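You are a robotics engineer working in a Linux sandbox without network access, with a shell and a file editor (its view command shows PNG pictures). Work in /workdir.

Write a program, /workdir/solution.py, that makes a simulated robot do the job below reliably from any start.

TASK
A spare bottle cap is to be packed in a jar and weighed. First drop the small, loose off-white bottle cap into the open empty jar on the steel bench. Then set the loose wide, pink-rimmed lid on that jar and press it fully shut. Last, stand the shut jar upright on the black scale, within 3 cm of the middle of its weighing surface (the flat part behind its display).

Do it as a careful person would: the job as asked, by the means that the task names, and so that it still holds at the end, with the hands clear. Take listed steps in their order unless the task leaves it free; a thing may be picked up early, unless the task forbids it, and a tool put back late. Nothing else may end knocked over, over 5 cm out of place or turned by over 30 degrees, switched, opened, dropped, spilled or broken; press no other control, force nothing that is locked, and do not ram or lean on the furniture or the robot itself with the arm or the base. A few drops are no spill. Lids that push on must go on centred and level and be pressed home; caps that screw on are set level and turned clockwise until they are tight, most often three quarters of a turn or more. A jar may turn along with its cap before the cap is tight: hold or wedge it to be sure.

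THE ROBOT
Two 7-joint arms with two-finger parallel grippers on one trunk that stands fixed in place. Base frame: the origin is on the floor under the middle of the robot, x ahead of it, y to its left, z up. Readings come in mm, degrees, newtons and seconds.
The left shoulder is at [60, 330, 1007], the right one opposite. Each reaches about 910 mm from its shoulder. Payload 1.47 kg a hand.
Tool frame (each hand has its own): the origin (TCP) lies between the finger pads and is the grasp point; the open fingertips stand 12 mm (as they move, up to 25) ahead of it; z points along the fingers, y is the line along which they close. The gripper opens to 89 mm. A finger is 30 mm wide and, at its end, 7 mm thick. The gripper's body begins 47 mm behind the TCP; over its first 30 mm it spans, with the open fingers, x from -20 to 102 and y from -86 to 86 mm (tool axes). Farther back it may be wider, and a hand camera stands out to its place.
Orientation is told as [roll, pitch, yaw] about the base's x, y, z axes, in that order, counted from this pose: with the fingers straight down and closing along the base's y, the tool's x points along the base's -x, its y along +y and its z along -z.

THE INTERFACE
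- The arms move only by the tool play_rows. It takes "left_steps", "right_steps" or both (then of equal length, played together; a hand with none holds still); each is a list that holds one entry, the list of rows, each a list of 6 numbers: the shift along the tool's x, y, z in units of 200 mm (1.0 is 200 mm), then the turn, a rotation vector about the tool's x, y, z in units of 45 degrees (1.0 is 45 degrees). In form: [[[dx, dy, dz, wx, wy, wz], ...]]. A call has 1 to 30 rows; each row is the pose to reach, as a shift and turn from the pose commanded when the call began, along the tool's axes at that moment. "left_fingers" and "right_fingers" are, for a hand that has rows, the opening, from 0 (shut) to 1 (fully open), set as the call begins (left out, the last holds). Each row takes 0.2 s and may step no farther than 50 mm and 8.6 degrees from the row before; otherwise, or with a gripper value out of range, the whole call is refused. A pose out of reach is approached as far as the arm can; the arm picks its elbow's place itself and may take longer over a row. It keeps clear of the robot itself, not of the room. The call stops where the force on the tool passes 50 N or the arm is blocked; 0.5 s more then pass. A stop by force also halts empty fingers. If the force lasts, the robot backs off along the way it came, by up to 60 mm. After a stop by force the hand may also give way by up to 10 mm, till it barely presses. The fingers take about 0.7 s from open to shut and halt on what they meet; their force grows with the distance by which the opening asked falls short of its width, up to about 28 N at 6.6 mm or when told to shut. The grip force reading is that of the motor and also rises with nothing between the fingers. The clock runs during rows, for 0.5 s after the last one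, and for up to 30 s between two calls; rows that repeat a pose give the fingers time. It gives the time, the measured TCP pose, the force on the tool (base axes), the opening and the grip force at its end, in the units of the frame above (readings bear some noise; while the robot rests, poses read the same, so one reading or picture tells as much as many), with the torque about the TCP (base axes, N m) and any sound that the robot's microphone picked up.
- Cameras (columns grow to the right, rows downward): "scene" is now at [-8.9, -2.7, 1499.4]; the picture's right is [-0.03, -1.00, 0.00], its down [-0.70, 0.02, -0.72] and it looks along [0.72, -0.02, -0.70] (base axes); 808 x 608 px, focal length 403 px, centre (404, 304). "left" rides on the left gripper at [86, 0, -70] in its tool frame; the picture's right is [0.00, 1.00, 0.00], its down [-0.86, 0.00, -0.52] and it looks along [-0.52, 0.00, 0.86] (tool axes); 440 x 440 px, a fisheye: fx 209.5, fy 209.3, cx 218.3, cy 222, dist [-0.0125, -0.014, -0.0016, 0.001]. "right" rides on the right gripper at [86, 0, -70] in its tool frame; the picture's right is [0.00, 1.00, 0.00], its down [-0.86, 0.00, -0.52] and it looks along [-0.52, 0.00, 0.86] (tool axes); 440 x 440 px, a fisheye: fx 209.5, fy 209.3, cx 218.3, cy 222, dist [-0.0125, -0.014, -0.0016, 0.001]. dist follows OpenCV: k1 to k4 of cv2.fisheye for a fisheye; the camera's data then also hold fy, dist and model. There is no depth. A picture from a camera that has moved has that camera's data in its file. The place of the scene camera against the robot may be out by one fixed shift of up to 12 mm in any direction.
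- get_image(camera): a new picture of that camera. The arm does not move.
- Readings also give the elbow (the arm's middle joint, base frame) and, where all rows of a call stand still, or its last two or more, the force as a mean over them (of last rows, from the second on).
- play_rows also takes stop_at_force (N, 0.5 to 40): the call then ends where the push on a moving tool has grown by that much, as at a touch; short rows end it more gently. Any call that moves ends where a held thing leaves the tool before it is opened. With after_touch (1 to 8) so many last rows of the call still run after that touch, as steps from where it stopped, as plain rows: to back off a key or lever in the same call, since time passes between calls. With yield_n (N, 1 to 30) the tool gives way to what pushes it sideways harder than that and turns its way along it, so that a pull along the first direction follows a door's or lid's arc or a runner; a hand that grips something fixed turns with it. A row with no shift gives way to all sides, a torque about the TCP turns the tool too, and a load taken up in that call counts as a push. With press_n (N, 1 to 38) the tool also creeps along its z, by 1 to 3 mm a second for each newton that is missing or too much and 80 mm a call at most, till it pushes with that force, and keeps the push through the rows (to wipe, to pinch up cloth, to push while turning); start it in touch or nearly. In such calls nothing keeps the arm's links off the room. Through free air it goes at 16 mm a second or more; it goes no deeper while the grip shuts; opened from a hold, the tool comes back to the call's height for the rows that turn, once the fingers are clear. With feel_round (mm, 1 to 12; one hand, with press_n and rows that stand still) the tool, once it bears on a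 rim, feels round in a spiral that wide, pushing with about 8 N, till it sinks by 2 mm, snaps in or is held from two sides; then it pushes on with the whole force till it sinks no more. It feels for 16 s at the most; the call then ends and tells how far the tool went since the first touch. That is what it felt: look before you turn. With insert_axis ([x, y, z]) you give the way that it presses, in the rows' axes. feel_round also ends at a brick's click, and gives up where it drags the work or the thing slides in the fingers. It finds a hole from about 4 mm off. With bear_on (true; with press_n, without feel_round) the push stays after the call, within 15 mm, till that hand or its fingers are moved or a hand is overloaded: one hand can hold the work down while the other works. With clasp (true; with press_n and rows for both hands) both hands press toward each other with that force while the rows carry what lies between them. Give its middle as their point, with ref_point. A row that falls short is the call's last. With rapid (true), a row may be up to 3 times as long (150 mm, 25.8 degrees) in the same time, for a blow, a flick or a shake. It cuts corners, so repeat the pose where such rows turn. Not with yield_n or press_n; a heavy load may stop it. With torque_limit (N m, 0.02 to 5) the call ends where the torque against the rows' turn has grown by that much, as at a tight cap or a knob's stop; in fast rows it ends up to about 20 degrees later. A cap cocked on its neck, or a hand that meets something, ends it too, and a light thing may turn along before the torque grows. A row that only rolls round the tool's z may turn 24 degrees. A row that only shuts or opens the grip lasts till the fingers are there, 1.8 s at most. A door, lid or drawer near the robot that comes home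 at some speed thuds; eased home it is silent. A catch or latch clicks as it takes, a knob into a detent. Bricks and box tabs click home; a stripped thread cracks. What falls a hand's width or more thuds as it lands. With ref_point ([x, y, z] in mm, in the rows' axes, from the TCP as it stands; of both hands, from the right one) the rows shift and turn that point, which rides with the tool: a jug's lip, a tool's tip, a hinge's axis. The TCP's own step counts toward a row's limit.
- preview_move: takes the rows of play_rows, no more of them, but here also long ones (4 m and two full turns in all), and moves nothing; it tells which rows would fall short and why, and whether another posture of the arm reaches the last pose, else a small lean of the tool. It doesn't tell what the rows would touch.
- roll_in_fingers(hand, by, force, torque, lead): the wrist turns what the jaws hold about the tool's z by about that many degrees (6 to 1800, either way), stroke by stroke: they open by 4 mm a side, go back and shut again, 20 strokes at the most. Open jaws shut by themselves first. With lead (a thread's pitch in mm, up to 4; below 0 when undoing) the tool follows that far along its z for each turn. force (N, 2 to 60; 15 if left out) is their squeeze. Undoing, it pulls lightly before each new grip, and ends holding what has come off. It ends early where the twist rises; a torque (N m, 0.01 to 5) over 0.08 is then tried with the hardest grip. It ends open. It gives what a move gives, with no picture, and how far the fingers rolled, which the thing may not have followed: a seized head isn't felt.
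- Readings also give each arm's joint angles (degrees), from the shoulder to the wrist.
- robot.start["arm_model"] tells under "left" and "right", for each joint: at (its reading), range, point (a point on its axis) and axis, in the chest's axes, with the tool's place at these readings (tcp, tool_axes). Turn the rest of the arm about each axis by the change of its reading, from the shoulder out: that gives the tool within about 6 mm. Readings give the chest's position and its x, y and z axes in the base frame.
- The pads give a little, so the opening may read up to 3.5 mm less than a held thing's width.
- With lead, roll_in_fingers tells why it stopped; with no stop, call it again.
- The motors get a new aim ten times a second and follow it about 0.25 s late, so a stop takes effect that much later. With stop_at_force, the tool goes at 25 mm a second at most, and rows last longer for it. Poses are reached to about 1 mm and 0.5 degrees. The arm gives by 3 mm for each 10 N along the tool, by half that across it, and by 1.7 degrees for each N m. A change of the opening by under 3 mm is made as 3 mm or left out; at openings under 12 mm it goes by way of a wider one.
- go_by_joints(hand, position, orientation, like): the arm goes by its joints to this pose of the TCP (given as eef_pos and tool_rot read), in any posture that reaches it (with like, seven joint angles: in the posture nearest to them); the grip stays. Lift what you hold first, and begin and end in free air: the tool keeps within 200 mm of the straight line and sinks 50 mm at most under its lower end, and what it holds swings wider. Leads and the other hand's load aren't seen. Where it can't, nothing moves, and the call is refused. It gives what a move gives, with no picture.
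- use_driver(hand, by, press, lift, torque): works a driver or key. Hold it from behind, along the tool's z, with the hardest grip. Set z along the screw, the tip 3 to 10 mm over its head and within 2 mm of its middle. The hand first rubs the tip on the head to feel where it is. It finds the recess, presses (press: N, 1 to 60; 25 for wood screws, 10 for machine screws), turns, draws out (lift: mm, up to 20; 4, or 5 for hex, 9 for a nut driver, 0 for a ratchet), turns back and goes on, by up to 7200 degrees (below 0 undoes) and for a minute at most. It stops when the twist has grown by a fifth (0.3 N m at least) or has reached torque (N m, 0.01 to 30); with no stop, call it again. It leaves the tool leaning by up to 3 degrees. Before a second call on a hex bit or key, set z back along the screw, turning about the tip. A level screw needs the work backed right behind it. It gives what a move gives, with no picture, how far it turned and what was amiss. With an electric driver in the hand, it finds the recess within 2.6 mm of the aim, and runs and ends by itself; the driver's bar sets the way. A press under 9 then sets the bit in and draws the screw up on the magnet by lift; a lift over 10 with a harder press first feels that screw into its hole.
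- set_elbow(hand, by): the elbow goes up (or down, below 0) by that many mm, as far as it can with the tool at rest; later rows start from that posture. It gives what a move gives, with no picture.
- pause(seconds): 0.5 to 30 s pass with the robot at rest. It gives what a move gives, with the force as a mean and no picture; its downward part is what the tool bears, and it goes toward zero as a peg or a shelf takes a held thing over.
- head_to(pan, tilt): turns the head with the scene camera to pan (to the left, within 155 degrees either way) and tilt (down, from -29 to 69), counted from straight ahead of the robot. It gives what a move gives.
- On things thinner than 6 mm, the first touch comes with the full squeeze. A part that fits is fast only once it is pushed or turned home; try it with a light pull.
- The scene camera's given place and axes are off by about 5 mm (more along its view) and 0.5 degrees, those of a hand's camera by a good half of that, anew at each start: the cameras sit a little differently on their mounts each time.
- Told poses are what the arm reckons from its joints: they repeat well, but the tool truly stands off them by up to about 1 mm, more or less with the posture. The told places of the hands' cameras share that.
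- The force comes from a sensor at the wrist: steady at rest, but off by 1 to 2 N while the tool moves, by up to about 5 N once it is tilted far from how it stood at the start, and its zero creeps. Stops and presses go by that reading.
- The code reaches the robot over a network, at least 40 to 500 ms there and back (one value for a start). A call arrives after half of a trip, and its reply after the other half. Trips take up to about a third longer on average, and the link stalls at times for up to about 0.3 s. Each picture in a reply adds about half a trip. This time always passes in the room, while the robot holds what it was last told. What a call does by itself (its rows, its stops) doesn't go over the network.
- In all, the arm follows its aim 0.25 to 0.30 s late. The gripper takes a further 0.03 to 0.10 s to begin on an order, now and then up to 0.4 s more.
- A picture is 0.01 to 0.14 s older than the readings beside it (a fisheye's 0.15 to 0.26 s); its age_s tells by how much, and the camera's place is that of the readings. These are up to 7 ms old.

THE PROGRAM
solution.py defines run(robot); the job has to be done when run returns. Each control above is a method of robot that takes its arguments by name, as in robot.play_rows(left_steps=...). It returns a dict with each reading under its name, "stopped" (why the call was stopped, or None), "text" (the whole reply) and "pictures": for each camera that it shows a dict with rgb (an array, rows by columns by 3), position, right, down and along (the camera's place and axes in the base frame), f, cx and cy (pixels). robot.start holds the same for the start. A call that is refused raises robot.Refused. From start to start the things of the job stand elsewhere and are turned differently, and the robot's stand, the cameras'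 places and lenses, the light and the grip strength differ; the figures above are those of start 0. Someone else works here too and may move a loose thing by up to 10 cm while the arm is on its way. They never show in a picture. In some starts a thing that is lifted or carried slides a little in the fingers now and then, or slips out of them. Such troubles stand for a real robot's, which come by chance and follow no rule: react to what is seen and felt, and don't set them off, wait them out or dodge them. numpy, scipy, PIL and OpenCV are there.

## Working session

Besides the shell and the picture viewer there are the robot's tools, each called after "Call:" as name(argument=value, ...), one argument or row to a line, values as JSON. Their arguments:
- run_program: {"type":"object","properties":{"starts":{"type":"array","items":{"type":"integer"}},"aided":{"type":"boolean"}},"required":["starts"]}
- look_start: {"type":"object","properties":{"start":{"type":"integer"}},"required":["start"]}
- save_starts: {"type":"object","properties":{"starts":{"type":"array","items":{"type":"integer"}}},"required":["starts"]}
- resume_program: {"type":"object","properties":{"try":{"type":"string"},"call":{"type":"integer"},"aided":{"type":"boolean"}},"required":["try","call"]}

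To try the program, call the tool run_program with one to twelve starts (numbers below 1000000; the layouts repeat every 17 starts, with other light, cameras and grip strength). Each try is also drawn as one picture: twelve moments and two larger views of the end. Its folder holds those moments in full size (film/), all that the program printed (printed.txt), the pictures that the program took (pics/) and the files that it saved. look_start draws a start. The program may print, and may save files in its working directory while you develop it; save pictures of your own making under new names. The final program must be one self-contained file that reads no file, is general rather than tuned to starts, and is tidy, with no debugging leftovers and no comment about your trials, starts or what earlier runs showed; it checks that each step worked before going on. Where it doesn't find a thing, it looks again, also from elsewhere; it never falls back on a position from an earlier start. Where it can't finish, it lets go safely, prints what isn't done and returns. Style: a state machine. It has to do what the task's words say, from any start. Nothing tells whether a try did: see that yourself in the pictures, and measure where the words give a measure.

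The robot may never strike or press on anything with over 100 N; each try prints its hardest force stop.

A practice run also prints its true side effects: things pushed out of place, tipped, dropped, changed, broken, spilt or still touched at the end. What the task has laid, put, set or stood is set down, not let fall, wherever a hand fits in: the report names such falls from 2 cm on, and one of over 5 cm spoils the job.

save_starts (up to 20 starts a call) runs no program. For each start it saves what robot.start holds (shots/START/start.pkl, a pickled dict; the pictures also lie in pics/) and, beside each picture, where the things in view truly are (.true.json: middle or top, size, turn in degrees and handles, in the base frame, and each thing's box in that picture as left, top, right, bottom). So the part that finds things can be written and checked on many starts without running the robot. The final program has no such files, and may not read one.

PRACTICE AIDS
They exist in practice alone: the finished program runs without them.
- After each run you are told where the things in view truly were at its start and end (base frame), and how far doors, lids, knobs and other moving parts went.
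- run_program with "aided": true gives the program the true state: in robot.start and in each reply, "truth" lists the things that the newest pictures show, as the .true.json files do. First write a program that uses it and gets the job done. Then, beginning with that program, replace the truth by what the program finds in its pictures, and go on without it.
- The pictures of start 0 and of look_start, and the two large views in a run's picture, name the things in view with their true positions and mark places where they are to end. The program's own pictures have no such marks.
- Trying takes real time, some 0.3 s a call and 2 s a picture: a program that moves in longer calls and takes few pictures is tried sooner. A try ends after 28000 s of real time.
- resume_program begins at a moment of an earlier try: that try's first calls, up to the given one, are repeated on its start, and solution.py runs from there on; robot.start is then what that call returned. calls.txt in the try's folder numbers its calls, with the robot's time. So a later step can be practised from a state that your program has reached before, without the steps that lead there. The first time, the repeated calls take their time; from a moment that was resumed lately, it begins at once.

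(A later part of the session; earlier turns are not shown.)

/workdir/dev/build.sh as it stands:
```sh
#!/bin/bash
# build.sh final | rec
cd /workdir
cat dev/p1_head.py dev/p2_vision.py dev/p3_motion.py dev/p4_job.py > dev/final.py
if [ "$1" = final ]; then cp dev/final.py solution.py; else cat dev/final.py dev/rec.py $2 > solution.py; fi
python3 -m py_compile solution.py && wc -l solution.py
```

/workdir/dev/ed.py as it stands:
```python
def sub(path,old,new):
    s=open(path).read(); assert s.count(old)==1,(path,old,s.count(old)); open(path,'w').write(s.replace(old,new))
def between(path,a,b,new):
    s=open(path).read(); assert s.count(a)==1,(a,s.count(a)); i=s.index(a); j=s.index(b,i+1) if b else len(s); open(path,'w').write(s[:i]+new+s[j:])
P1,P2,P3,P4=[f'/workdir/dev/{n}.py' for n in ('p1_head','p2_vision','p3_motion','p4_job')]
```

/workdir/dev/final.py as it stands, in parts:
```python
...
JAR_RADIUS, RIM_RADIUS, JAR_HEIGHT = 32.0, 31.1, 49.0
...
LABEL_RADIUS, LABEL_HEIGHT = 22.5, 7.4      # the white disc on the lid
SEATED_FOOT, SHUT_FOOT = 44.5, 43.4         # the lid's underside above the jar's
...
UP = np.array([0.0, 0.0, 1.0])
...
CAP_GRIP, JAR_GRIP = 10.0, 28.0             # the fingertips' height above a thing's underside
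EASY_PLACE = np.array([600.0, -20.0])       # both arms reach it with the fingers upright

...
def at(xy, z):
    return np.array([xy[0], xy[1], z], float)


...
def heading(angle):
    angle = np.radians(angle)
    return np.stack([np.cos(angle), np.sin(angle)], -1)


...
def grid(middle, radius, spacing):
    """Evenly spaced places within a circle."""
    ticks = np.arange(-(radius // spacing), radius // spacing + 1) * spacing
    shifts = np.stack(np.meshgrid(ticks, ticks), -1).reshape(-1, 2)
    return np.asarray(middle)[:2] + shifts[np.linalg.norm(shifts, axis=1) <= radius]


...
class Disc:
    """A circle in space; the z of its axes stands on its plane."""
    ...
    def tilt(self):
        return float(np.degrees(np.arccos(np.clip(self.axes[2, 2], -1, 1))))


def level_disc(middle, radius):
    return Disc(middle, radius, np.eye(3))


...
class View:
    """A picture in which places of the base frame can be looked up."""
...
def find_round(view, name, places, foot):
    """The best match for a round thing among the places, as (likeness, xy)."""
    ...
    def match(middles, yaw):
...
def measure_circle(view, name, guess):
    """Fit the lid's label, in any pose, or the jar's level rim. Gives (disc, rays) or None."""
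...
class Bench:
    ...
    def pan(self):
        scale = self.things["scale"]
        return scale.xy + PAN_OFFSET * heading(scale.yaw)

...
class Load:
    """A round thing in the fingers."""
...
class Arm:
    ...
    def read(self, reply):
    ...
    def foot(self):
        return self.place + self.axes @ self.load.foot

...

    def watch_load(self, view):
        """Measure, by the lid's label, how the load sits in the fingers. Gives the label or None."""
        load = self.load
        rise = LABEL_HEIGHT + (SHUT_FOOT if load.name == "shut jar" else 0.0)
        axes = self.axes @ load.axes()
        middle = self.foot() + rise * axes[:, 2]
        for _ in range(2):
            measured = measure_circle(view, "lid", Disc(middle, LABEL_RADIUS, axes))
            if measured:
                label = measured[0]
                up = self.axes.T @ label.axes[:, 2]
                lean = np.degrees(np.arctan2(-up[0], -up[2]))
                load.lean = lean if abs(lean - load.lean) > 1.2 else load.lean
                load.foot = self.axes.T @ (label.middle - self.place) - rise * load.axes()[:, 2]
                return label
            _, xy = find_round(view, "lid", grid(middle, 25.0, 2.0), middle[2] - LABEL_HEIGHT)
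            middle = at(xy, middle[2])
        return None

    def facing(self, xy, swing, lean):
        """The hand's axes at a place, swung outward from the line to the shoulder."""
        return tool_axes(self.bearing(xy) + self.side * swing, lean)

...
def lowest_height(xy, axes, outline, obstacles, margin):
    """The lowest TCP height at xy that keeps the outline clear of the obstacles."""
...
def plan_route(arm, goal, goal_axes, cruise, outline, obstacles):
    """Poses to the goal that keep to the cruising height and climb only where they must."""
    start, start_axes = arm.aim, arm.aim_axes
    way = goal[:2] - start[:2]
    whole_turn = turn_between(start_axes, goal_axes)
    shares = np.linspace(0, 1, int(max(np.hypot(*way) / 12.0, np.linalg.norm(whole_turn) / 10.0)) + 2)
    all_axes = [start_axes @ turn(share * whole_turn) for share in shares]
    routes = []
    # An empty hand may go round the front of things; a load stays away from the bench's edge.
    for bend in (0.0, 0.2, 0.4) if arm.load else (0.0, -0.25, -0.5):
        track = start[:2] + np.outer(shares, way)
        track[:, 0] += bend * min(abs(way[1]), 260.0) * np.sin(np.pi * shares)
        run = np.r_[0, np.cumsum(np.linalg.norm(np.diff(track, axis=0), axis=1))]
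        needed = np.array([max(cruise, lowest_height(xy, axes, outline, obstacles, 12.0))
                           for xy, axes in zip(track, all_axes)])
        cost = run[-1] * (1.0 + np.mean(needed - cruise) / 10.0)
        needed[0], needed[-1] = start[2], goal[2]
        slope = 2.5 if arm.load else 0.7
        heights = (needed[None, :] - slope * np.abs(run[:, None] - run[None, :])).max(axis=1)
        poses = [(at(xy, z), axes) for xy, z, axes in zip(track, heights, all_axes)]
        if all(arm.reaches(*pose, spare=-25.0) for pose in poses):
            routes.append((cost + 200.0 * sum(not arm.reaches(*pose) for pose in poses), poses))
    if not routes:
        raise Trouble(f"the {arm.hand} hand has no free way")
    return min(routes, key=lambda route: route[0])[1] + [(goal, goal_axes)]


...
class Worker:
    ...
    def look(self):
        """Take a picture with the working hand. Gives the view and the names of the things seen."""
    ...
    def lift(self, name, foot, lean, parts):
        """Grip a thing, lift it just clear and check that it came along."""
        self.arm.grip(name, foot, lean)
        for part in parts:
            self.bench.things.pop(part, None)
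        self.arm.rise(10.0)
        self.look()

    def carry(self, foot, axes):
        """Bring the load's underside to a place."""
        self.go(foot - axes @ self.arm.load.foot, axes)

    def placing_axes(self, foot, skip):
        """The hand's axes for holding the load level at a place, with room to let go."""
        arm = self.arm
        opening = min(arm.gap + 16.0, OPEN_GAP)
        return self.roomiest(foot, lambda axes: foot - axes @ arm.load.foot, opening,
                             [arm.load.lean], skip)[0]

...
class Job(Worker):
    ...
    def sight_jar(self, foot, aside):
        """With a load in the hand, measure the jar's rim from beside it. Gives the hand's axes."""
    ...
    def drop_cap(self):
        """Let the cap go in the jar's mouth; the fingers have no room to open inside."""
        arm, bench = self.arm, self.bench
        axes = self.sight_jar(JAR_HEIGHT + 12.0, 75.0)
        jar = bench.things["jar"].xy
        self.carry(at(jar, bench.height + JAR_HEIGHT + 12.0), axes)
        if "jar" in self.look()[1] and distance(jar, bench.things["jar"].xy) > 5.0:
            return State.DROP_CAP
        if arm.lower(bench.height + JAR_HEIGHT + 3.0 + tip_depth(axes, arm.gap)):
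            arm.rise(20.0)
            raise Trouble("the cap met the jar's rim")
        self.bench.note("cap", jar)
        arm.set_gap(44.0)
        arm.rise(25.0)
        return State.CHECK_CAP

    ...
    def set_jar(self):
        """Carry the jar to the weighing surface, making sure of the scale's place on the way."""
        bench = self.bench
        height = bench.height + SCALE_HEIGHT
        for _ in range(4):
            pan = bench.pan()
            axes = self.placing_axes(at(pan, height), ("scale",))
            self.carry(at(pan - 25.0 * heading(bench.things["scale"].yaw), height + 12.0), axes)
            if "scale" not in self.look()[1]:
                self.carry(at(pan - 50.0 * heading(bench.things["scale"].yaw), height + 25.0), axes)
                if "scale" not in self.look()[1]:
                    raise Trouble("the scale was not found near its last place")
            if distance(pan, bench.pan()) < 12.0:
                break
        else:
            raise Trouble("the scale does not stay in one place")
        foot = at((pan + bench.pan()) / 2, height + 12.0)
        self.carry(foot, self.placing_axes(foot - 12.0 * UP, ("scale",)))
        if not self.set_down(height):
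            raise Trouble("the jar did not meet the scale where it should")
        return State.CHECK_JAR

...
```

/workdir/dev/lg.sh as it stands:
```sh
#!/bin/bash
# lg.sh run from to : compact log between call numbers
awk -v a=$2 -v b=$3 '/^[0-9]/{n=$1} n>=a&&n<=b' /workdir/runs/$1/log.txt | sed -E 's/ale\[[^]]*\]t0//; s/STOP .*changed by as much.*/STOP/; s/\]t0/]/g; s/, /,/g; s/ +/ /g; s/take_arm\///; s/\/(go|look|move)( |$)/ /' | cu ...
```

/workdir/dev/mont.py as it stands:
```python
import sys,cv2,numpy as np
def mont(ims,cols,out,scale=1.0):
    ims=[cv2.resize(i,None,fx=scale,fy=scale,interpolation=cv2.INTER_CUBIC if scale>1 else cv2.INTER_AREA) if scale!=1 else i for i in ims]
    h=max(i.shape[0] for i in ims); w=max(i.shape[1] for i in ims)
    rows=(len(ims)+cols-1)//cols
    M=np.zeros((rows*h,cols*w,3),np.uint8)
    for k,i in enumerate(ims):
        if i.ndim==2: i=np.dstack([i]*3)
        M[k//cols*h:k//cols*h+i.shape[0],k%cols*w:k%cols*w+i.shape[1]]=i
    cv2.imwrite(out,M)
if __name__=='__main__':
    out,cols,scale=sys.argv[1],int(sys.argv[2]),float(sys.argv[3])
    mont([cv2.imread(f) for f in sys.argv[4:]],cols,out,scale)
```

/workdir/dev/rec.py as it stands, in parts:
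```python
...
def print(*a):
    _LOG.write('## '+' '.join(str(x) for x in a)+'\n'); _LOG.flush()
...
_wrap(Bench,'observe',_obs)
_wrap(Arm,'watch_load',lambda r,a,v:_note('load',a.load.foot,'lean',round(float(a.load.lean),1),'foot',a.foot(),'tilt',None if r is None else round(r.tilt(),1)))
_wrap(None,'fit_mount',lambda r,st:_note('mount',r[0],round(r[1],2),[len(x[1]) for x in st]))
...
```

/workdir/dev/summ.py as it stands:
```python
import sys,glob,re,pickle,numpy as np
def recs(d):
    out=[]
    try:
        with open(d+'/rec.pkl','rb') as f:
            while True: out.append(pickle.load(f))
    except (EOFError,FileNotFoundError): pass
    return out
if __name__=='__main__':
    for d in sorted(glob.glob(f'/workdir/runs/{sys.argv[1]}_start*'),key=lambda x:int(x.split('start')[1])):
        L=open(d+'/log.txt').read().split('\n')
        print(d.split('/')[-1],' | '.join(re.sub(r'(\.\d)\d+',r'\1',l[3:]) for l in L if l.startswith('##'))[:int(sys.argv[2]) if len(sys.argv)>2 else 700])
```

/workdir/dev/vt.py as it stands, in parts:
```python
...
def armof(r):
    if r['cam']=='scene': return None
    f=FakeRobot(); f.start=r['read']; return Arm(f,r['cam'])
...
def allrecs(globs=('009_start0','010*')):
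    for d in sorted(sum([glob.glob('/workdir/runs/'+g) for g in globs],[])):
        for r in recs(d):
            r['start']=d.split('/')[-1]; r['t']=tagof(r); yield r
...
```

View /workdir/runs/015_start111/film.png

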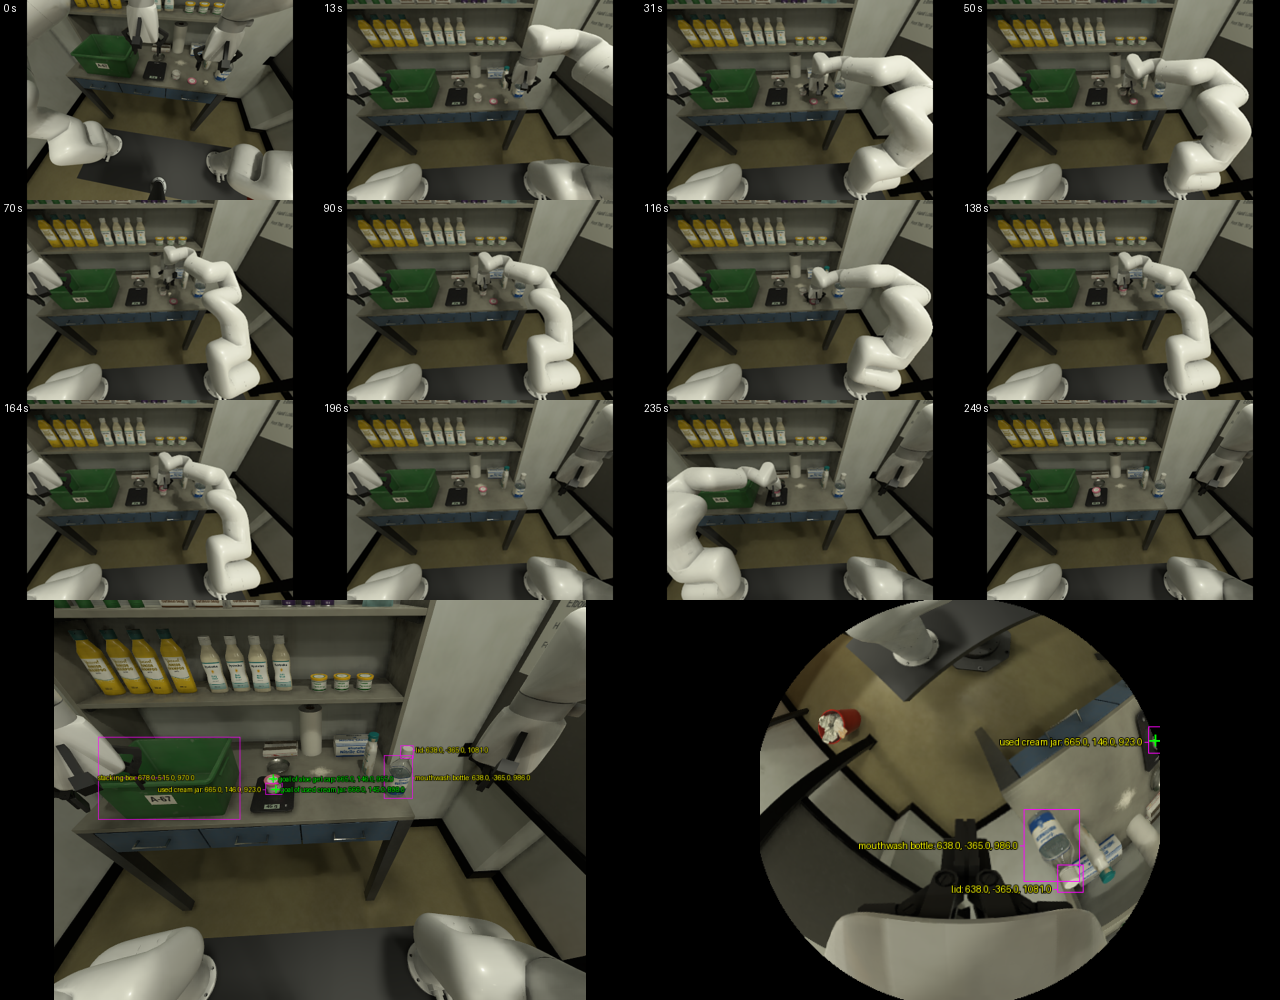

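```bash
cd /workdir; dev/lg.sh 015_start113 88 117 210; echo; dev/lg.sh 015_start111 24 47 200
```

```text
88 fetch_jar/calibrate/look_from t153.2 l [564.6,-87.7,1039.4] [0.0,-2.9,-18.8] F[0.2,-0.3,-0.5] g88.9 
89 fetch_jar/calibrate/look_from PIC left 
 saw lid[590.1 -93.7]h43.8t0.4 scale[650. 114.2] missed ['jar'] l0.82
90 fetch_jar/look_from t156.3 l [549.2,114.3,1039.9] [-0.1,0.1,-0.2] F[0.2,-0.5,-0.8] g88.9 
91 fetch_jar/look_from PIC left 
 saw lid[589.6 -92.2]h43.8~ scale[647. 113.2] missed ['jar'] l0.72
92 fetch_jar/take_jar/hover_over t159.6 l [590.1,-92.1,990.8] [0.2,-2.9,-20.6] F[0.2,-0.4,-0.2] g88.9 
93 fetch_jar/take_jar/hover_over/find PIC left 
 saw lid[589.9 -93.9]h42.6t0.3 scale[644. 115.2] missed ['jar'] l0.83
94 fetch_jar/take_jar/hover_over t161.7 l [589.8,-93.7,959.2] [0.2,-3.0,-20.5] F[0.2,-0.3,-0.6] g88.9 
95 fetch_jar/take_jar/hover_over/find PIC left 
 saw lid[590.8 -94.2]h42.9t0.2 scale[648. 111.2] missed ['jar'] l0.86
96 fetch_jar/take_jar/descend t163.6 l [590.6,-93.5,958.9] [0.2,-3.0,-20.5] F[0.2,-0.4,-0.6] g88.9 
97 fetch_jar/take_jar/descend/lower t166.3 l [591.2,-94.0,926.2] [0.2,-3.0,-20.5] F[0.5,-0.5,-0.6] g88.9 
98 fetch_jar/take_jar/lift/grip/set_gap t168.4 l [591.3,-94.3,926.7] [0.1,-3.1,-20.5] F[0.3,-0.1,1.3] g71.4 
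99 fetch_jar/take_jar/lift/rise t169.8 l [590.9,-94.1,935.6] [0.2,-3.0,-20.5] F[0.4,-0.3,-0.9] g71.4 
100 fetch_jar/take_jar/lift PIC left 
 load [ 2.5 0.6 46.8] lean 3.0 foot [591.1 -93.4 888.7] tilt 0.4
 saw scale[650. 113.2] missed [] 
101 set_jar/carry t173.9 l [643.2,112.7,956.0] [0.1,-3.1,-1.6] F[-0.1,-0.2,-1.1] g71.4 
102 set_jar PIC left 
 load [ 2.5 0.6 46.8] lean 3.0 foot [643.3 113.3 909.1] tilt None
 saw scale[650. 111.2] missed [] l0.36 l0.36
103 set_jar/carry t176.1 l [668.2,111.4,956.5] [0.1,-3.1,-1.6] F[0.1,-0.2,-1.0] g71.4 
104 set_jar/set_down/lower t177.8 l [668.0,110.8,955.5] [0.1,-3.1,-1.6] F[0.3,-0.5,-0.1] g71.4 STOP
105 set_jar/set_down PIC left 
 load [ 2.5 0.6 46.8] lean 3.0 foot [668.1 111.4 908.6] tilt None
106 set_jar/set_down/lower t180.2 l [668.2,110.6,955.5] [0.1,-3.1,-1.6] F[0.2,-0.3,0.2] g71.4 STOP
107 set_jar/set_down PIC left 
 load [ 2.5 0.6 46.8] lean 3.0 foot [668.3 111.2 908.6] tilt None
108 set_jar/set_down/set_gap t182.0 l [668.2,110.6,955.5] [0.1,-3.1,-1.6] F[0.3,-0.5,-0.5] g88.9 
109 set_jar/set_down/rise t183.7 l [668.1,111.2,983.3] [0.1,-3.1,-1.6] F[0.5,0.0,-0.4] g88.9 
## SET_JAR: the jar did not meet the scale where it should
110 recover/let_go/rise t185.0 l [668.2,111.2,990.2] [0.1,-3.1,-1.6] F[0.7,-0.1,-0.6] g88.9 
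111 recover/let_go/set_gap t186.1 l [668.3,111.3,990.1] [0.1,-3.1,-1.6] F[0.3,-0.3,-0.7] g88.9 
112 recover PIC left 
 saw lid[667.4 111.5]h61.3t0.0 scale[645. 113.2] missed ['jar'] l0.35 l0.35 l0.36 l0.36 l0.89
113 survey/overviews/leave t189.8 l [419.5,113.4,1140.3] [-0.3,0.0,-1.7] F[0.2,0.1,-0.8] g88.9 
114 survey/overviews/leave/park t192.5 l [329.5,399.3,1200.9] [-0.1,0.0,40.1] F[0.5,-0.2,-0.5] g88.9 
115 survey/overviews/leave/park t193.8 l [329.8,398.9,1200.7] [-0.1,0.0,40.0] F[0.2,-0.2,-0.4] g88.9 
116 survey/overviews t195.1 r [330.3,-400.1,1199.8] [0.0,0.0,-39.9] F[-0.3,0.4,-0.1] g0.0 
117 survey/overviews PIC scene 
 saw lid[667.9 116. ]h61.3~ scale[648. 117.2] missed [] l0.75
## The shut jar stands on the scale.
## t 195.1 calls 117

24 fetch_cap/descend/lower t41.7 r [569.4,-249.8,917.8] [0.0,-15.0,-76.6] F[0.0,0.0,0.0] g58.1 
25 fetch_cap/lift/grip/set_gap t43.0 r [569.3,-249.7,917.9] [0.0,-15.0,-76.6] F[0.1,0.2,0.1] g29.0 
26 fetch_cap/lift/rise t44.2 r [568.8,-248.7,928.0] [0.0,-15.0,-76.6] F[0.2,-0.1,-0.3] g29.0 
27 fetch_cap/lift PIC right 
 saw lid[ 580.4 -155.4]h-0.8t0.3 missed ['jar'] l0.91 j0.24
28 drop_cap/sight_jar/carry t47.9 r [624.5,-107.9,956.9] [-0.1,-15.1,7.1] F[0.5,0.2,0.0] g0.0 STOP nd): the held thing left the tool; the commanded pose is now the measured one 
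## DROP_CAP: the cap slipped out of the fingers
29 recover/let_go/rise t49.5 r [624.6,-108.7,989.9] [-0.1,-15.1,7.1] F[-0.2,-0.1,-0.1] g0.0 
30 recover/let_go/set_gap t51.1 r [624.6,-108.6,989.7] [-0.1,-15.1,7.1] F[-0.1,-0.1,0.0] g88.8 
31 recover PIC right 
 saw cap[ 654.9 -132.2] jar[686. -77.] lid[ 579.9 -154.5]h-0.5t0.5 missed [] l0.90 j0.19 j0.57 c0.16 c0.86
32 survey/overviews/leave t54.9 r [419.8,-109.1,1139.6] [0.0,0.0,1.8] F[0.0,-0.2,0.1] g88.8 
33 survey/overviews/leave/park t57.5 r [329.2,-400.3,1199.8] [0.2,-0.1,-40.0] F[0.1,0.3,0.0] g88.8 
34 survey/overviews/leave/park t58.6 r [329.4,-400.0,1199.8] [0.1,-0.1,-40.0] F[0.0,-0.3,0.0] g88.8 
35 survey/overviews t59.9 r [329.4,-400.0,1199.8] [0.1,-0.1,-40.0] F[0.1,-0.1,-0.1] g88.8 
36 survey/overviews PIC scene 
 saw cap[ 655.9 -130.2] jar[687.5 -75.5] lid[ 580.4 -154.5]h-0.5~ scale[650.5 148.9] missed [] l0.86 j0.52 j0.52 c0.80 c0.80
37 fetch_cap/enter t65.0 r [420.1,-129.7,1140.0] [0.0,0.4,-1.2] F[0.2,-0.2,0.0] g88.8 
38 fetch_cap/hover_over t69.8 r [657.7,-128.4,992.1] [0.0,-5.9,-133.5] F[-0.1,0.1,0.0] g57.8 
39 fetch_cap/hover_over/find PIC right 
 saw cap[ 655.4 -131.7] jar[685.6 -75.3] lid[ 580.3 -154.3]h1.6t1.9 missed [] l0.74 j0.63 j0.63 c0.89
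40 fetch_cap/hover_over t71.9 r [657.0,-130.2,941.3] [0.0,-6.0,-133.4] F[0.6,0.1,-0.1] g57.8 
41 fetch_cap/hover_over/find PIC right 
 saw cap[ 655.9 -132.7] jar[686.2 -75.5] lid[ 580.8 -153.3]h1.6~ missed [] l0.51 l0.51 l0.09 j0.57 j0.57 c0.88
42 fetch_cap/descend t73.7 r [657.3,-131.3,941.7] [0.0,-5.9,-133.4] F[0.3,0.1,0.1] g57.8 
43 fetch_cap/descend/lower t75.9 r [657.3,-130.8,915.8] [0.0,-5.9,-133.4] F[0.0,0.0,0.1] g57.8 
44 fetch_cap/lift/grip/set_gap t77.8 r [657.3,-130.8,915.8] [0.0,-5.9,-133.4] F[-0.1,-0.1,0.4] g32.0 
45 fetch_cap/lift/rise t78.9 r [657.5,-130.9,926.4] [0.0,-5.9,-133.4] F[0.1,0.1,0.6] g32.0 
46 fetch_cap/lift PIC right 
 saw jar[685.9 -75.5] missed ['lid'] l0.06 l0.12 j0.68
47 drop_cap/sight_jar/carry t84.3 r [689.0,-151.0,976.1] [0.2,-5.9,3.8] F[0.0,0.3,-0.2] g32.3 
```

```bash
cd /workdir; for s in 111 118 112 104 109; do echo == $s; grep -E "## tap|mount" runs/015_start$s/log.txt | tr '\n' ';'; echo; done; dev/lg.sh 015_start118 52 70 200
```

```text
== 111
   mount [-3.3  2.  -2.  -0.1 -0.2 -0.1] 0.34 [5];   mount [-3.3  2.2 -2.2 -0.1 -0.1 -0. ] 0.33 [5, 3];## tap [-0.4 -0.7 48.8];## tap [-0.2  0.5 48.7];## tap [ 1.2 -0.1 49. ];## tap [-1.   0.5 49.2];## tap [ 0.3 -0.2 48.9];## tap [ 0.2  1.  49.1];## tap [ 0.6 -1.3 49.1];## tap [ 0.2 -0.8 44.5];   mount [-0.   1.1 -2.2 -0.2 -0.1  0.1] 0.41 [3];
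== 118
   mount [ 1.1  0.4  4.2 -0.1  0.1  0. ] 0.25 [5];   mount [ 1.   0.4  4.  -0.1  0.2  0. ] 0.21 [5, 3];## tap [ 0.2  0.5 48.5];## tap [-0.7 -0.3 48.6];## tap [ 0.5 -0.9 48.8];## tap [-0.4 -0.4 48.6];## tap [ 0.7  0.3 48.7];## tap [-0.6  1.4 48.6];## tap [-0.6  0.9 48.6];## tap [ 0.9 -0.7 44.4];
== 112
   mount [ 0.9 -0.9 -2.5 -0.2  0.  -0.2] 0.36 [5];   mount [ 0.7 -1.1 -2.6 -0.2  0.1 -0.2] 0.34 [5, 3];## tap [-0.   0.5 48.1];## tap [-0.3 -0.4 48.4];## tap [ 0.7 -0.1 48.4];## tap [-0.2  0.6 44.1];
== 104
   mount [ 1.8  0.9  2.3 -0.1 -0.  -0.4] 0.39 [5];   mount [ 1.9  1.2  1.7 -0.1 -0.1 -0.4] 0.32 [5, 3];## tap [ 0.1  0.2 48.5];## tap [ 0.2  0.5 48.6];## tap [-0.6 -0.3 44.3];   mount [ 1.3  0.8 -0.4 -0.1 -0.  -0.1] 0.29 [5];
== 109
   mount [ 2.6  2.6  2.1  0.   0.2 -0. ] 0.66 [5];   mount [ 2.6  2.5  2.6 -0.   0.2 -0. ] 0.67 [5, 3];## tap [ 0.2 -0.7 48.7];## tap [-0.2  0.6 49.3];## tap [-0.3 -0.3 45.2];   mount [ 0.  -0.2 -1.3  0.2 -0.1 -0.2] 0.74 [3];
52 fetch_lid/lift/rise t91.7 r [579.4,-200.5,909.3] [-0.1,0.0,-71.1] F[0.0,-0.2,-0.2] g71.6 
53 fetch_lid/lift PIC right 
 load [-0.9 0.1 18.6] lean 0.0 foot [ 579.7 -201.3 890.7] tilt 0.3
 saw missed ['jar'] j0.25
54 seat_lid/sight_jar/carry t95.5 r [638.5,-176.3,958.1] [0.0,-0.1,5.0] F[0.2,0.1,-0.3] g71.6 
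55 seat_lid/sight_jar PIC right 
 load [ 0.2 0. 18.4] lean 0.0 foot [ 638.3 -176.3 939.7] tilt 0.3
 saw jar[632.1 -87.7] missed [] j0.66
56 seat_lid/carry t98.0 r [631.9,-87.3,957.3] [0.0,-0.1,4.9] F[0.1,-0.7,-0.4] g71.6 
57 seat_lid PIC right 
 load [ 0.1 -0.3 18.3] lean 0.0 foot [631.9 -87.6 939. ] tilt 0.4
58 seat_lid/g/tap/settle t99.8 r [632.1,-87.5,950.4] [0.0,-0.1,4.9] F[0.3,0.0,0.2] g71.6 
59 seat_lid/g/tap/lower t102.0 r [632.4,-87.4,947.0] [0.0,-0.1,4.9] F[0.0,-0.1,0.8] g71.6 STOP
60 seat_lid/g/tap PIC right 
 load [ 0. 0.2 18.3] lean 0.0 foot [632.4 -87.2 928.7] tilt 0.3
## tap [ 0.2 0.5 48.5]
61 seat_lid/rise t103.8 r [632.4,-87.1,950.5] [0.0,-0.1,4.9] F[0.2,-0.2,0.2] g71.6 
62 seat_lid/g/tap/settle t105.0 r [631.6,-88.2,950.4] [0.0,-0.1,4.9] F[0.2,-0.2,0.1] g71.6 
63 seat_lid/g/tap/lower t107.0 r [631.8,-87.8,947.2] [0.1,-0.2,4.9] F[0.0,-0.2,1.0] g71.6 STOP
64 seat_lid/g/tap PIC right 
 load [ 0.4 -0.2 18.4] lean 0.0 foot [631.4 -88. 928.8] tilt 0.3
## tap [-0.7 -0.3 48.6]
65 seat_lid/rise t108.7 r [631.6,-87.9,950.5] [0.0,-0.1,4.9] F[0.3,-0.3,-0.2] g71.6 
66 seat_lid/g/tap/settle t110.0 r [632.7,-88.0,950.2] [0.0,-0.1,4.9] F[0.0,0.1,-0.3] g71.6 
67 seat_lid/g/tap/lower t112.0 r [632.9,-88.9,947.3] [0.0,0.0,4.9] F[0.2,-0.1,0.4] g71.6 STOP
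68 seat_lid/g/tap PIC right 
 load [ 0.2 0.3 18.3] lean 0.0 foot [632.6 -88.6 929. ] tilt 0.3
## tap [ 0.5 -0.9 48.8]
69 seat_lid/rise t113.8 r [632.7,-88.2,950.5] [0.0,0.0,4.9] F[0.6,-0.1,-0.2] g71.6 
70 seat_lid/g/tap/settle t115.0 r [632.0,-87.2,950.3] [0.0,0.0,4.9] F[0.5,-0.1,0.1] g71.6 
```

```bash
cd /workdir; cat dev/show.py; ls runs/015_start113/pics | tr '\n' ' '
```

```text
import sys,cv2,numpy as np
sys.path.insert(0,'/workdir/dev')
from summ import recs
from mont import mont
d=sys.argv[1]; R=recs('/workdir/runs/'+d)
pats=sys.argv[2].split(',')
ims=[]
for r in R:
    t=r['tag']
    if any(p in t.split('/') for p in pats) or pats==['hand'] and r['cam']!='scene':
        im=cv2.cvtColor(r['pic']['rgb'],cv2.COLOR_RGB2BGR).copy()
        cv2.putText(im,f"{r['n']} "+t.split('/')[-2 if len(t.split('/'))>1 else -1],(4,430),0,0.6,(0,255,255),1)
        ims.append(im)
mont(ims,int(sys.argv[3]),'/workdir/pics/show.png',float(sys.argv[4]))
print(len(ims))
000_left.json 000_left.png 000_right.json 000_right.png 000_scene.json 000_scene.png 005_scene.json 005_scene.png 009_right.json 009_right.png 010_right.json 010_right.png 013_right.json 013_right.png 015_right.json 015_right.png 018_right.json 018_right.png 020_right.json 020_right.png 023_right.json 023_right.png 025_right.json 025_right.png 028_right.json 028_right.png 034_right.json 034_right.png 037_right.json 037_right.png 039_right.json 039_right.png 042_right.json 042_right.png 048_right.json 048_right.png 050_right.json 050_right.png 059_right.json 059_right.png 061_right.json 061_right.png 066_right.json 066_right.png 070_right.json 070_right.png 072_right.json 072_right.png 075_right.json 075_right.png 078_right.json 078_right.png 083_right.json 083_right.png 085_right.json 085_right.png 101_left.json 101_left.png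 102_left.json 102_left.png 104_left.json 104_left.png 106_left.json 106_left.png 109_left.json 109_left.png 111_left.json 111_left.png 113_left.json 113_left.png 116_left.json 116_left.png 118_left.json 118_left.png 124_left.json 124_left.png 126_left.json 126_left.png 130_left.json 130_left.png 132_left.json 132_left.png 137_left.json 137_left.png 143_scene.json 143_scene.png 
```

```bash
cd /workdir; python3 dev/show.py 015_start113 lift,set_jar 3 0.8; cat dev/vt.py | head -40; cat dev/summ.py | head -20
```

```text
6
import sys,glob,pickle,time
sys.path.insert(0,'/workdir/dev')
from summ import recs
from mont import mont
exec(open('/workdir/dev/p1_head.py').read()); exec(open('/workdir/dev/p2_vision.py').read()); exec(open('/workdir/dev/p3_motion.py').read())
class FakeRobot: pass
def armof(r):
    if r['cam']=='scene': return None
    f=FakeRobot(); f.start=r['read']; return Arm(f,r['cam'])
def tagof(r):
    t=r['tag'].split('/'); return t[-2] if len(t)>1 else t[0]
def allrecs(globs=('009_start0','010*')):
    for d in sorted(sum([glob.glob('/workdir/runs/'+g) for g in globs],[])):
        for r in recs(d):
            r['start']=d.split('/')[-1]; r['t']=tagof(r); yield r
def view(r,bench=880.): return View(r['pic'],armof(r))
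def rect(v,xy,h,half,step,ch=None):
    t=np.arange(-half,half+step/2,step); g=np.stack(np.meshgrid(t,t,indexing='ij'),-1)[::-1,::-1]+xy[:2]
    if ch: return v.sample(ch,g,880+h)
    c,r=v.pixels(np.concatenate([g,np.full(g.shape[:2]+(1,),880+h)],-1))
    return cv2.remap(cv2.cvtColor(v.lens['rgb'],cv2.COLOR_RGB2BGR),c.astype('f4'),r.astype('f4'),cv2.INTER_CUBIC)
def norm(im):
    im=im.astype('f4'); return np.clip(im*230/np.percentile(im,99.5),0,255).astype('u1')

def load(globs=('009_start0','010*')):
    R=list(allrecs(globs)); first={}
    for r in R:
        first.setdefault(r['start'],{})
        for k,t in r['alltruth'].items(): first[r['start']].setdefault(k,t)
    for r in R: r['T']={k:np.array(t.get('centre') or t['top']) for k,t in {**first[r['start']],**r['alltruth']}.items()}
    return R
np.set_printoptions(suppress=True,precision=1,linewidth=200)
import sys,glob,re,pickle,numpy as np
def recs(d):
    out=[]
    try:
        with open(d+'/rec.pkl','rb') as f:
            while True: out.append(pickle.load(f))
    except (EOFError,FileNotFoundError): pass
    return out
if __name__=='__main__':
    for d in sorted(glob.glob(f'/workdir/runs/{sys.argv[1]}_start*'),key=lambda x:int(x.split('start')[1])):
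        L=open(d+'/log.txt').read().split('\n')
        print(d.split('/')[-1],' | '.join(re.sub(r'(\.\d)\d+',r'\1',l[3:]) for l in L if l.startswith('##'))[:int(sys.argv[2]) if len(sys.argv)>2 else 700])
```

View /workdir/pics/show.png

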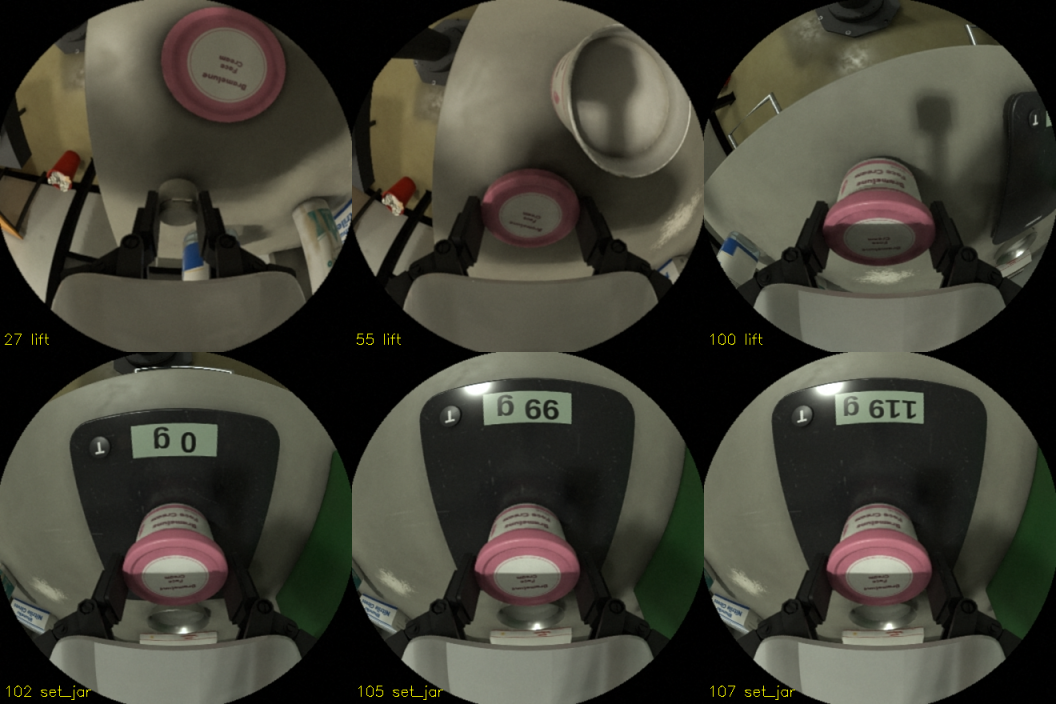

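```bash
cd /workdir; cat dev/ed.py; cat > /tmp/slide.py <<'E'
exec(open('/workdir/dev/vt.py').read())
for r in allrecs(('015_start113',)):
    if r['n'] in (100,102,105,55,58,60):
        a=armof(r); a.mount=r['mount']; v=View(r['pic'],a)
        jar=r['n']>90
        a.load=Load('shut jar' if jar else 'lid',np.array([2.5,.6,46.8]) if jar else np.array([0,0,18.4]),3.0 if jar else 0.,None)
        rise=LABEL_HEIGHT+SHUT_FOOT*jar
        mid=a.foot()+rise*UP; out=[]
        for sunk in (0,3,6,9,12,15,18):
            s,xy=find_round(v,'lid',grid(mid,15.,2.),mid[2]-sunk-LABEL_HEIGHT)
            m=measure_circle(v,'lid',level_disc(at(xy,mid[2]-sunk),LABEL_RADIUS))
            out.append(f"{sunk}:{s:.2f}"+(f"{m[0].middle-mid}t{m[0].tilt():.1f}" if m else ''))
        print(r['n'],' '.join(out))
E
python3 /tmp/slide.py
```

```text
def sub(path,old,new):
    s=open(path).read(); assert s.count(old)==1,(path,old,s.count(old)); open(path,'w').write(s.replace(old,new))
def between(path,a,b,new):
    s=open(path).read(); assert s.count(a)==1,(a,s.count(a)); i=s.index(a); j=s.index(b,i+1) if b else len(s); open(path,'w').write(s[:i]+new+s[j:])
P1,P2,P3,P4=[f'/workdir/dev/{n}.py' for n in ('p1_head','p2_vision','p3_motion','p4_job')]
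55 0:0.82[ 0.7  0.4 -1. ]t0.4 3:0.84[ 0.7  0.4 -1. ]t0.4 6:0.77[ 0.7  0.4 -1. ]t0.4 9:0.59[ 0.7  0.4 -1. ]t0.5 12:0.35[ 0.7  0.4 -1.1]t0.4 15:0.24[ 0.7  0.4 -1.1]t0.4 18:0.16[ 0.7  0.4 -1. ]t0.4
100 0:0.82[-0.  -0.2  0. ]t0.5 3:0.82[-0.1 -0.2  0. ]t0.4 6:0.61[-0.  -0.2 -0. ]t0.4 9:0.30[-0.1 -0.2  0. ]t0.4 12:0.16 15:0.06 18:0.05
102 0:0.19[ -0.3  -0.8 -10.6]t0.3 3:0.32[ -0.3  -0.8 -10.6]t0.3 6:0.58[ -0.3  -0.8 -10.6]t0.2 9:0.84[ -0.3  -0.8 -10.6]t0.2 12:0.90[ -0.3  -0.8 -10.6]t0.3 15:0.79[ -0.3  -0.8 -10.6]t0.3 18:0.52[ -0.3  -0.8 -10.6]t0.3
105 0:0.18[ -0.5  -0.1 -10.8]t0.3 3:0.30[ -0.6  -0.1 -10.8]t0.3 6:0.56[ -0.5  -0.1 -10.8]t0.3 9:0.81[ -0.5  -0.1 -10.8]t0.3 12:0.90[ -0.5  -0.1 -10.9]t0.3 15:0.82[ -0.5  -0.1 -10.8]t0.3 18:0.56[ -0.5  -0.1 -10.8]t0.3
```

```bash
cd /workdir; cat > /tmp/e.py <<'E'
exec(open('/workdir/dev/ed.py').read())
between(P3,"    def watch_load(self, view):","    def facing(",'''    def watch_load(self, view):
        """Measure, by the lid's label, how the load sits in the fingers; it may have slid down."""
        load = self.load
        rise = LABEL_HEIGHT + (SHUT_FOOT if load.name == "shut jar" else 0.0)
        axes = self.axes @ load.axes()
        middle = self.foot() + rise * axes[:, 2]
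        measured = measure_circle(view, "lid", Disc(middle, LABEL_RADIUS, axes))
        if not measured:
            matches = [(*find_round(view, "lid", grid(middle, 16.0, 2.0), z - LABEL_HEIGHT), z)
                       for z in middle[2] - np.arange(0.0, 20.0, 6.0)]
            _, xy, z = max(matches, key=lambda match: match[0])
            measured = measure_circle(view, "lid", Disc(at(xy, z), LABEL_RADIUS, axes))
        if measured:
            label = measured[0]
            up = self.axes.T @ label.axes[:, 2]
            lean = np.degrees(np.arctan2(-up[0], -up[2]))
            load.lean = lean if abs(lean - load.lean) > 1.2 else load.lean
            load.foot = self.axes.T @ (label.middle - self.place) - rise * load.axes()[:, 2]

''')
sub(P3,'''    routes = []
''','''    routes, sag = [], SLIDE_ROOM if arm.load else 0.0
''')
sub(P3,"max(cruise, lowest_height(xy, axes, outline, obstacles, 12.0))","max(cruise, lowest_height(xy, axes, outline, obstacles, 12.0) + sag)")
sub(P1,"EASY_PLACE =","SLIDE_ROOM = 8.0                            # extra height for a load, which may slide down\nEASY_PLACE =")
sub(P4,"        self.arm.rise(10.0)\n        self.look()","        self.arm.rise(14.0)\n        self.look()")
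sub(P4,'''        axes = self.sight_jar(JAR_HEIGHT + 12.0, 75.0)
        jar = bench.things["jar"].xy
        self.carry(at(jar, bench.height + JAR_HEIGHT + 12.0), axes)''','''        axes = self.sight_jar(JAR_HEIGHT + 12.0, 75.0)
        jar = bench.things["jar"].xy
        self.carry(at(jar, bench.height + JAR_HEIGHT + 16.0), axes)''')
sub(P4,'''heading(bench.things["scale"].yaw), height + 12.0), axes)''','''heading(bench.things["scale"].yaw), height + 18.0), axes)''')
sub(P4,'''        foot = at((pan + bench.pan()) / 2, height + 12.0)
        self.carry(foot, self.placing_axes(foot - 12.0 * UP, ("scale",)))''','''        middle = (pan + bench.pan()) / 2
        self.carry(at(middle, height + 18.0), self.placing_axes(at(middle, height), ("scale",)))''')
sub('/workdir/dev/rec.py',""",'foot',a.foot(),'tilt',None if r is None else round(r.tilt(),1)))""",""",'foot',a.foot(),'tilt',_MC[-1]))""")
sub('/workdir/dev/rec.py',"_SC=[]\n","_SC=[]; _MC=[None]\n_wrap(None,'measure_circle',lambda r,*a:_MC.append(r and round(r[0].tilt(),1)))\n")
E
python3 /tmp/e.py; dev/build.sh rec
```

```text
1454 solution.py
```

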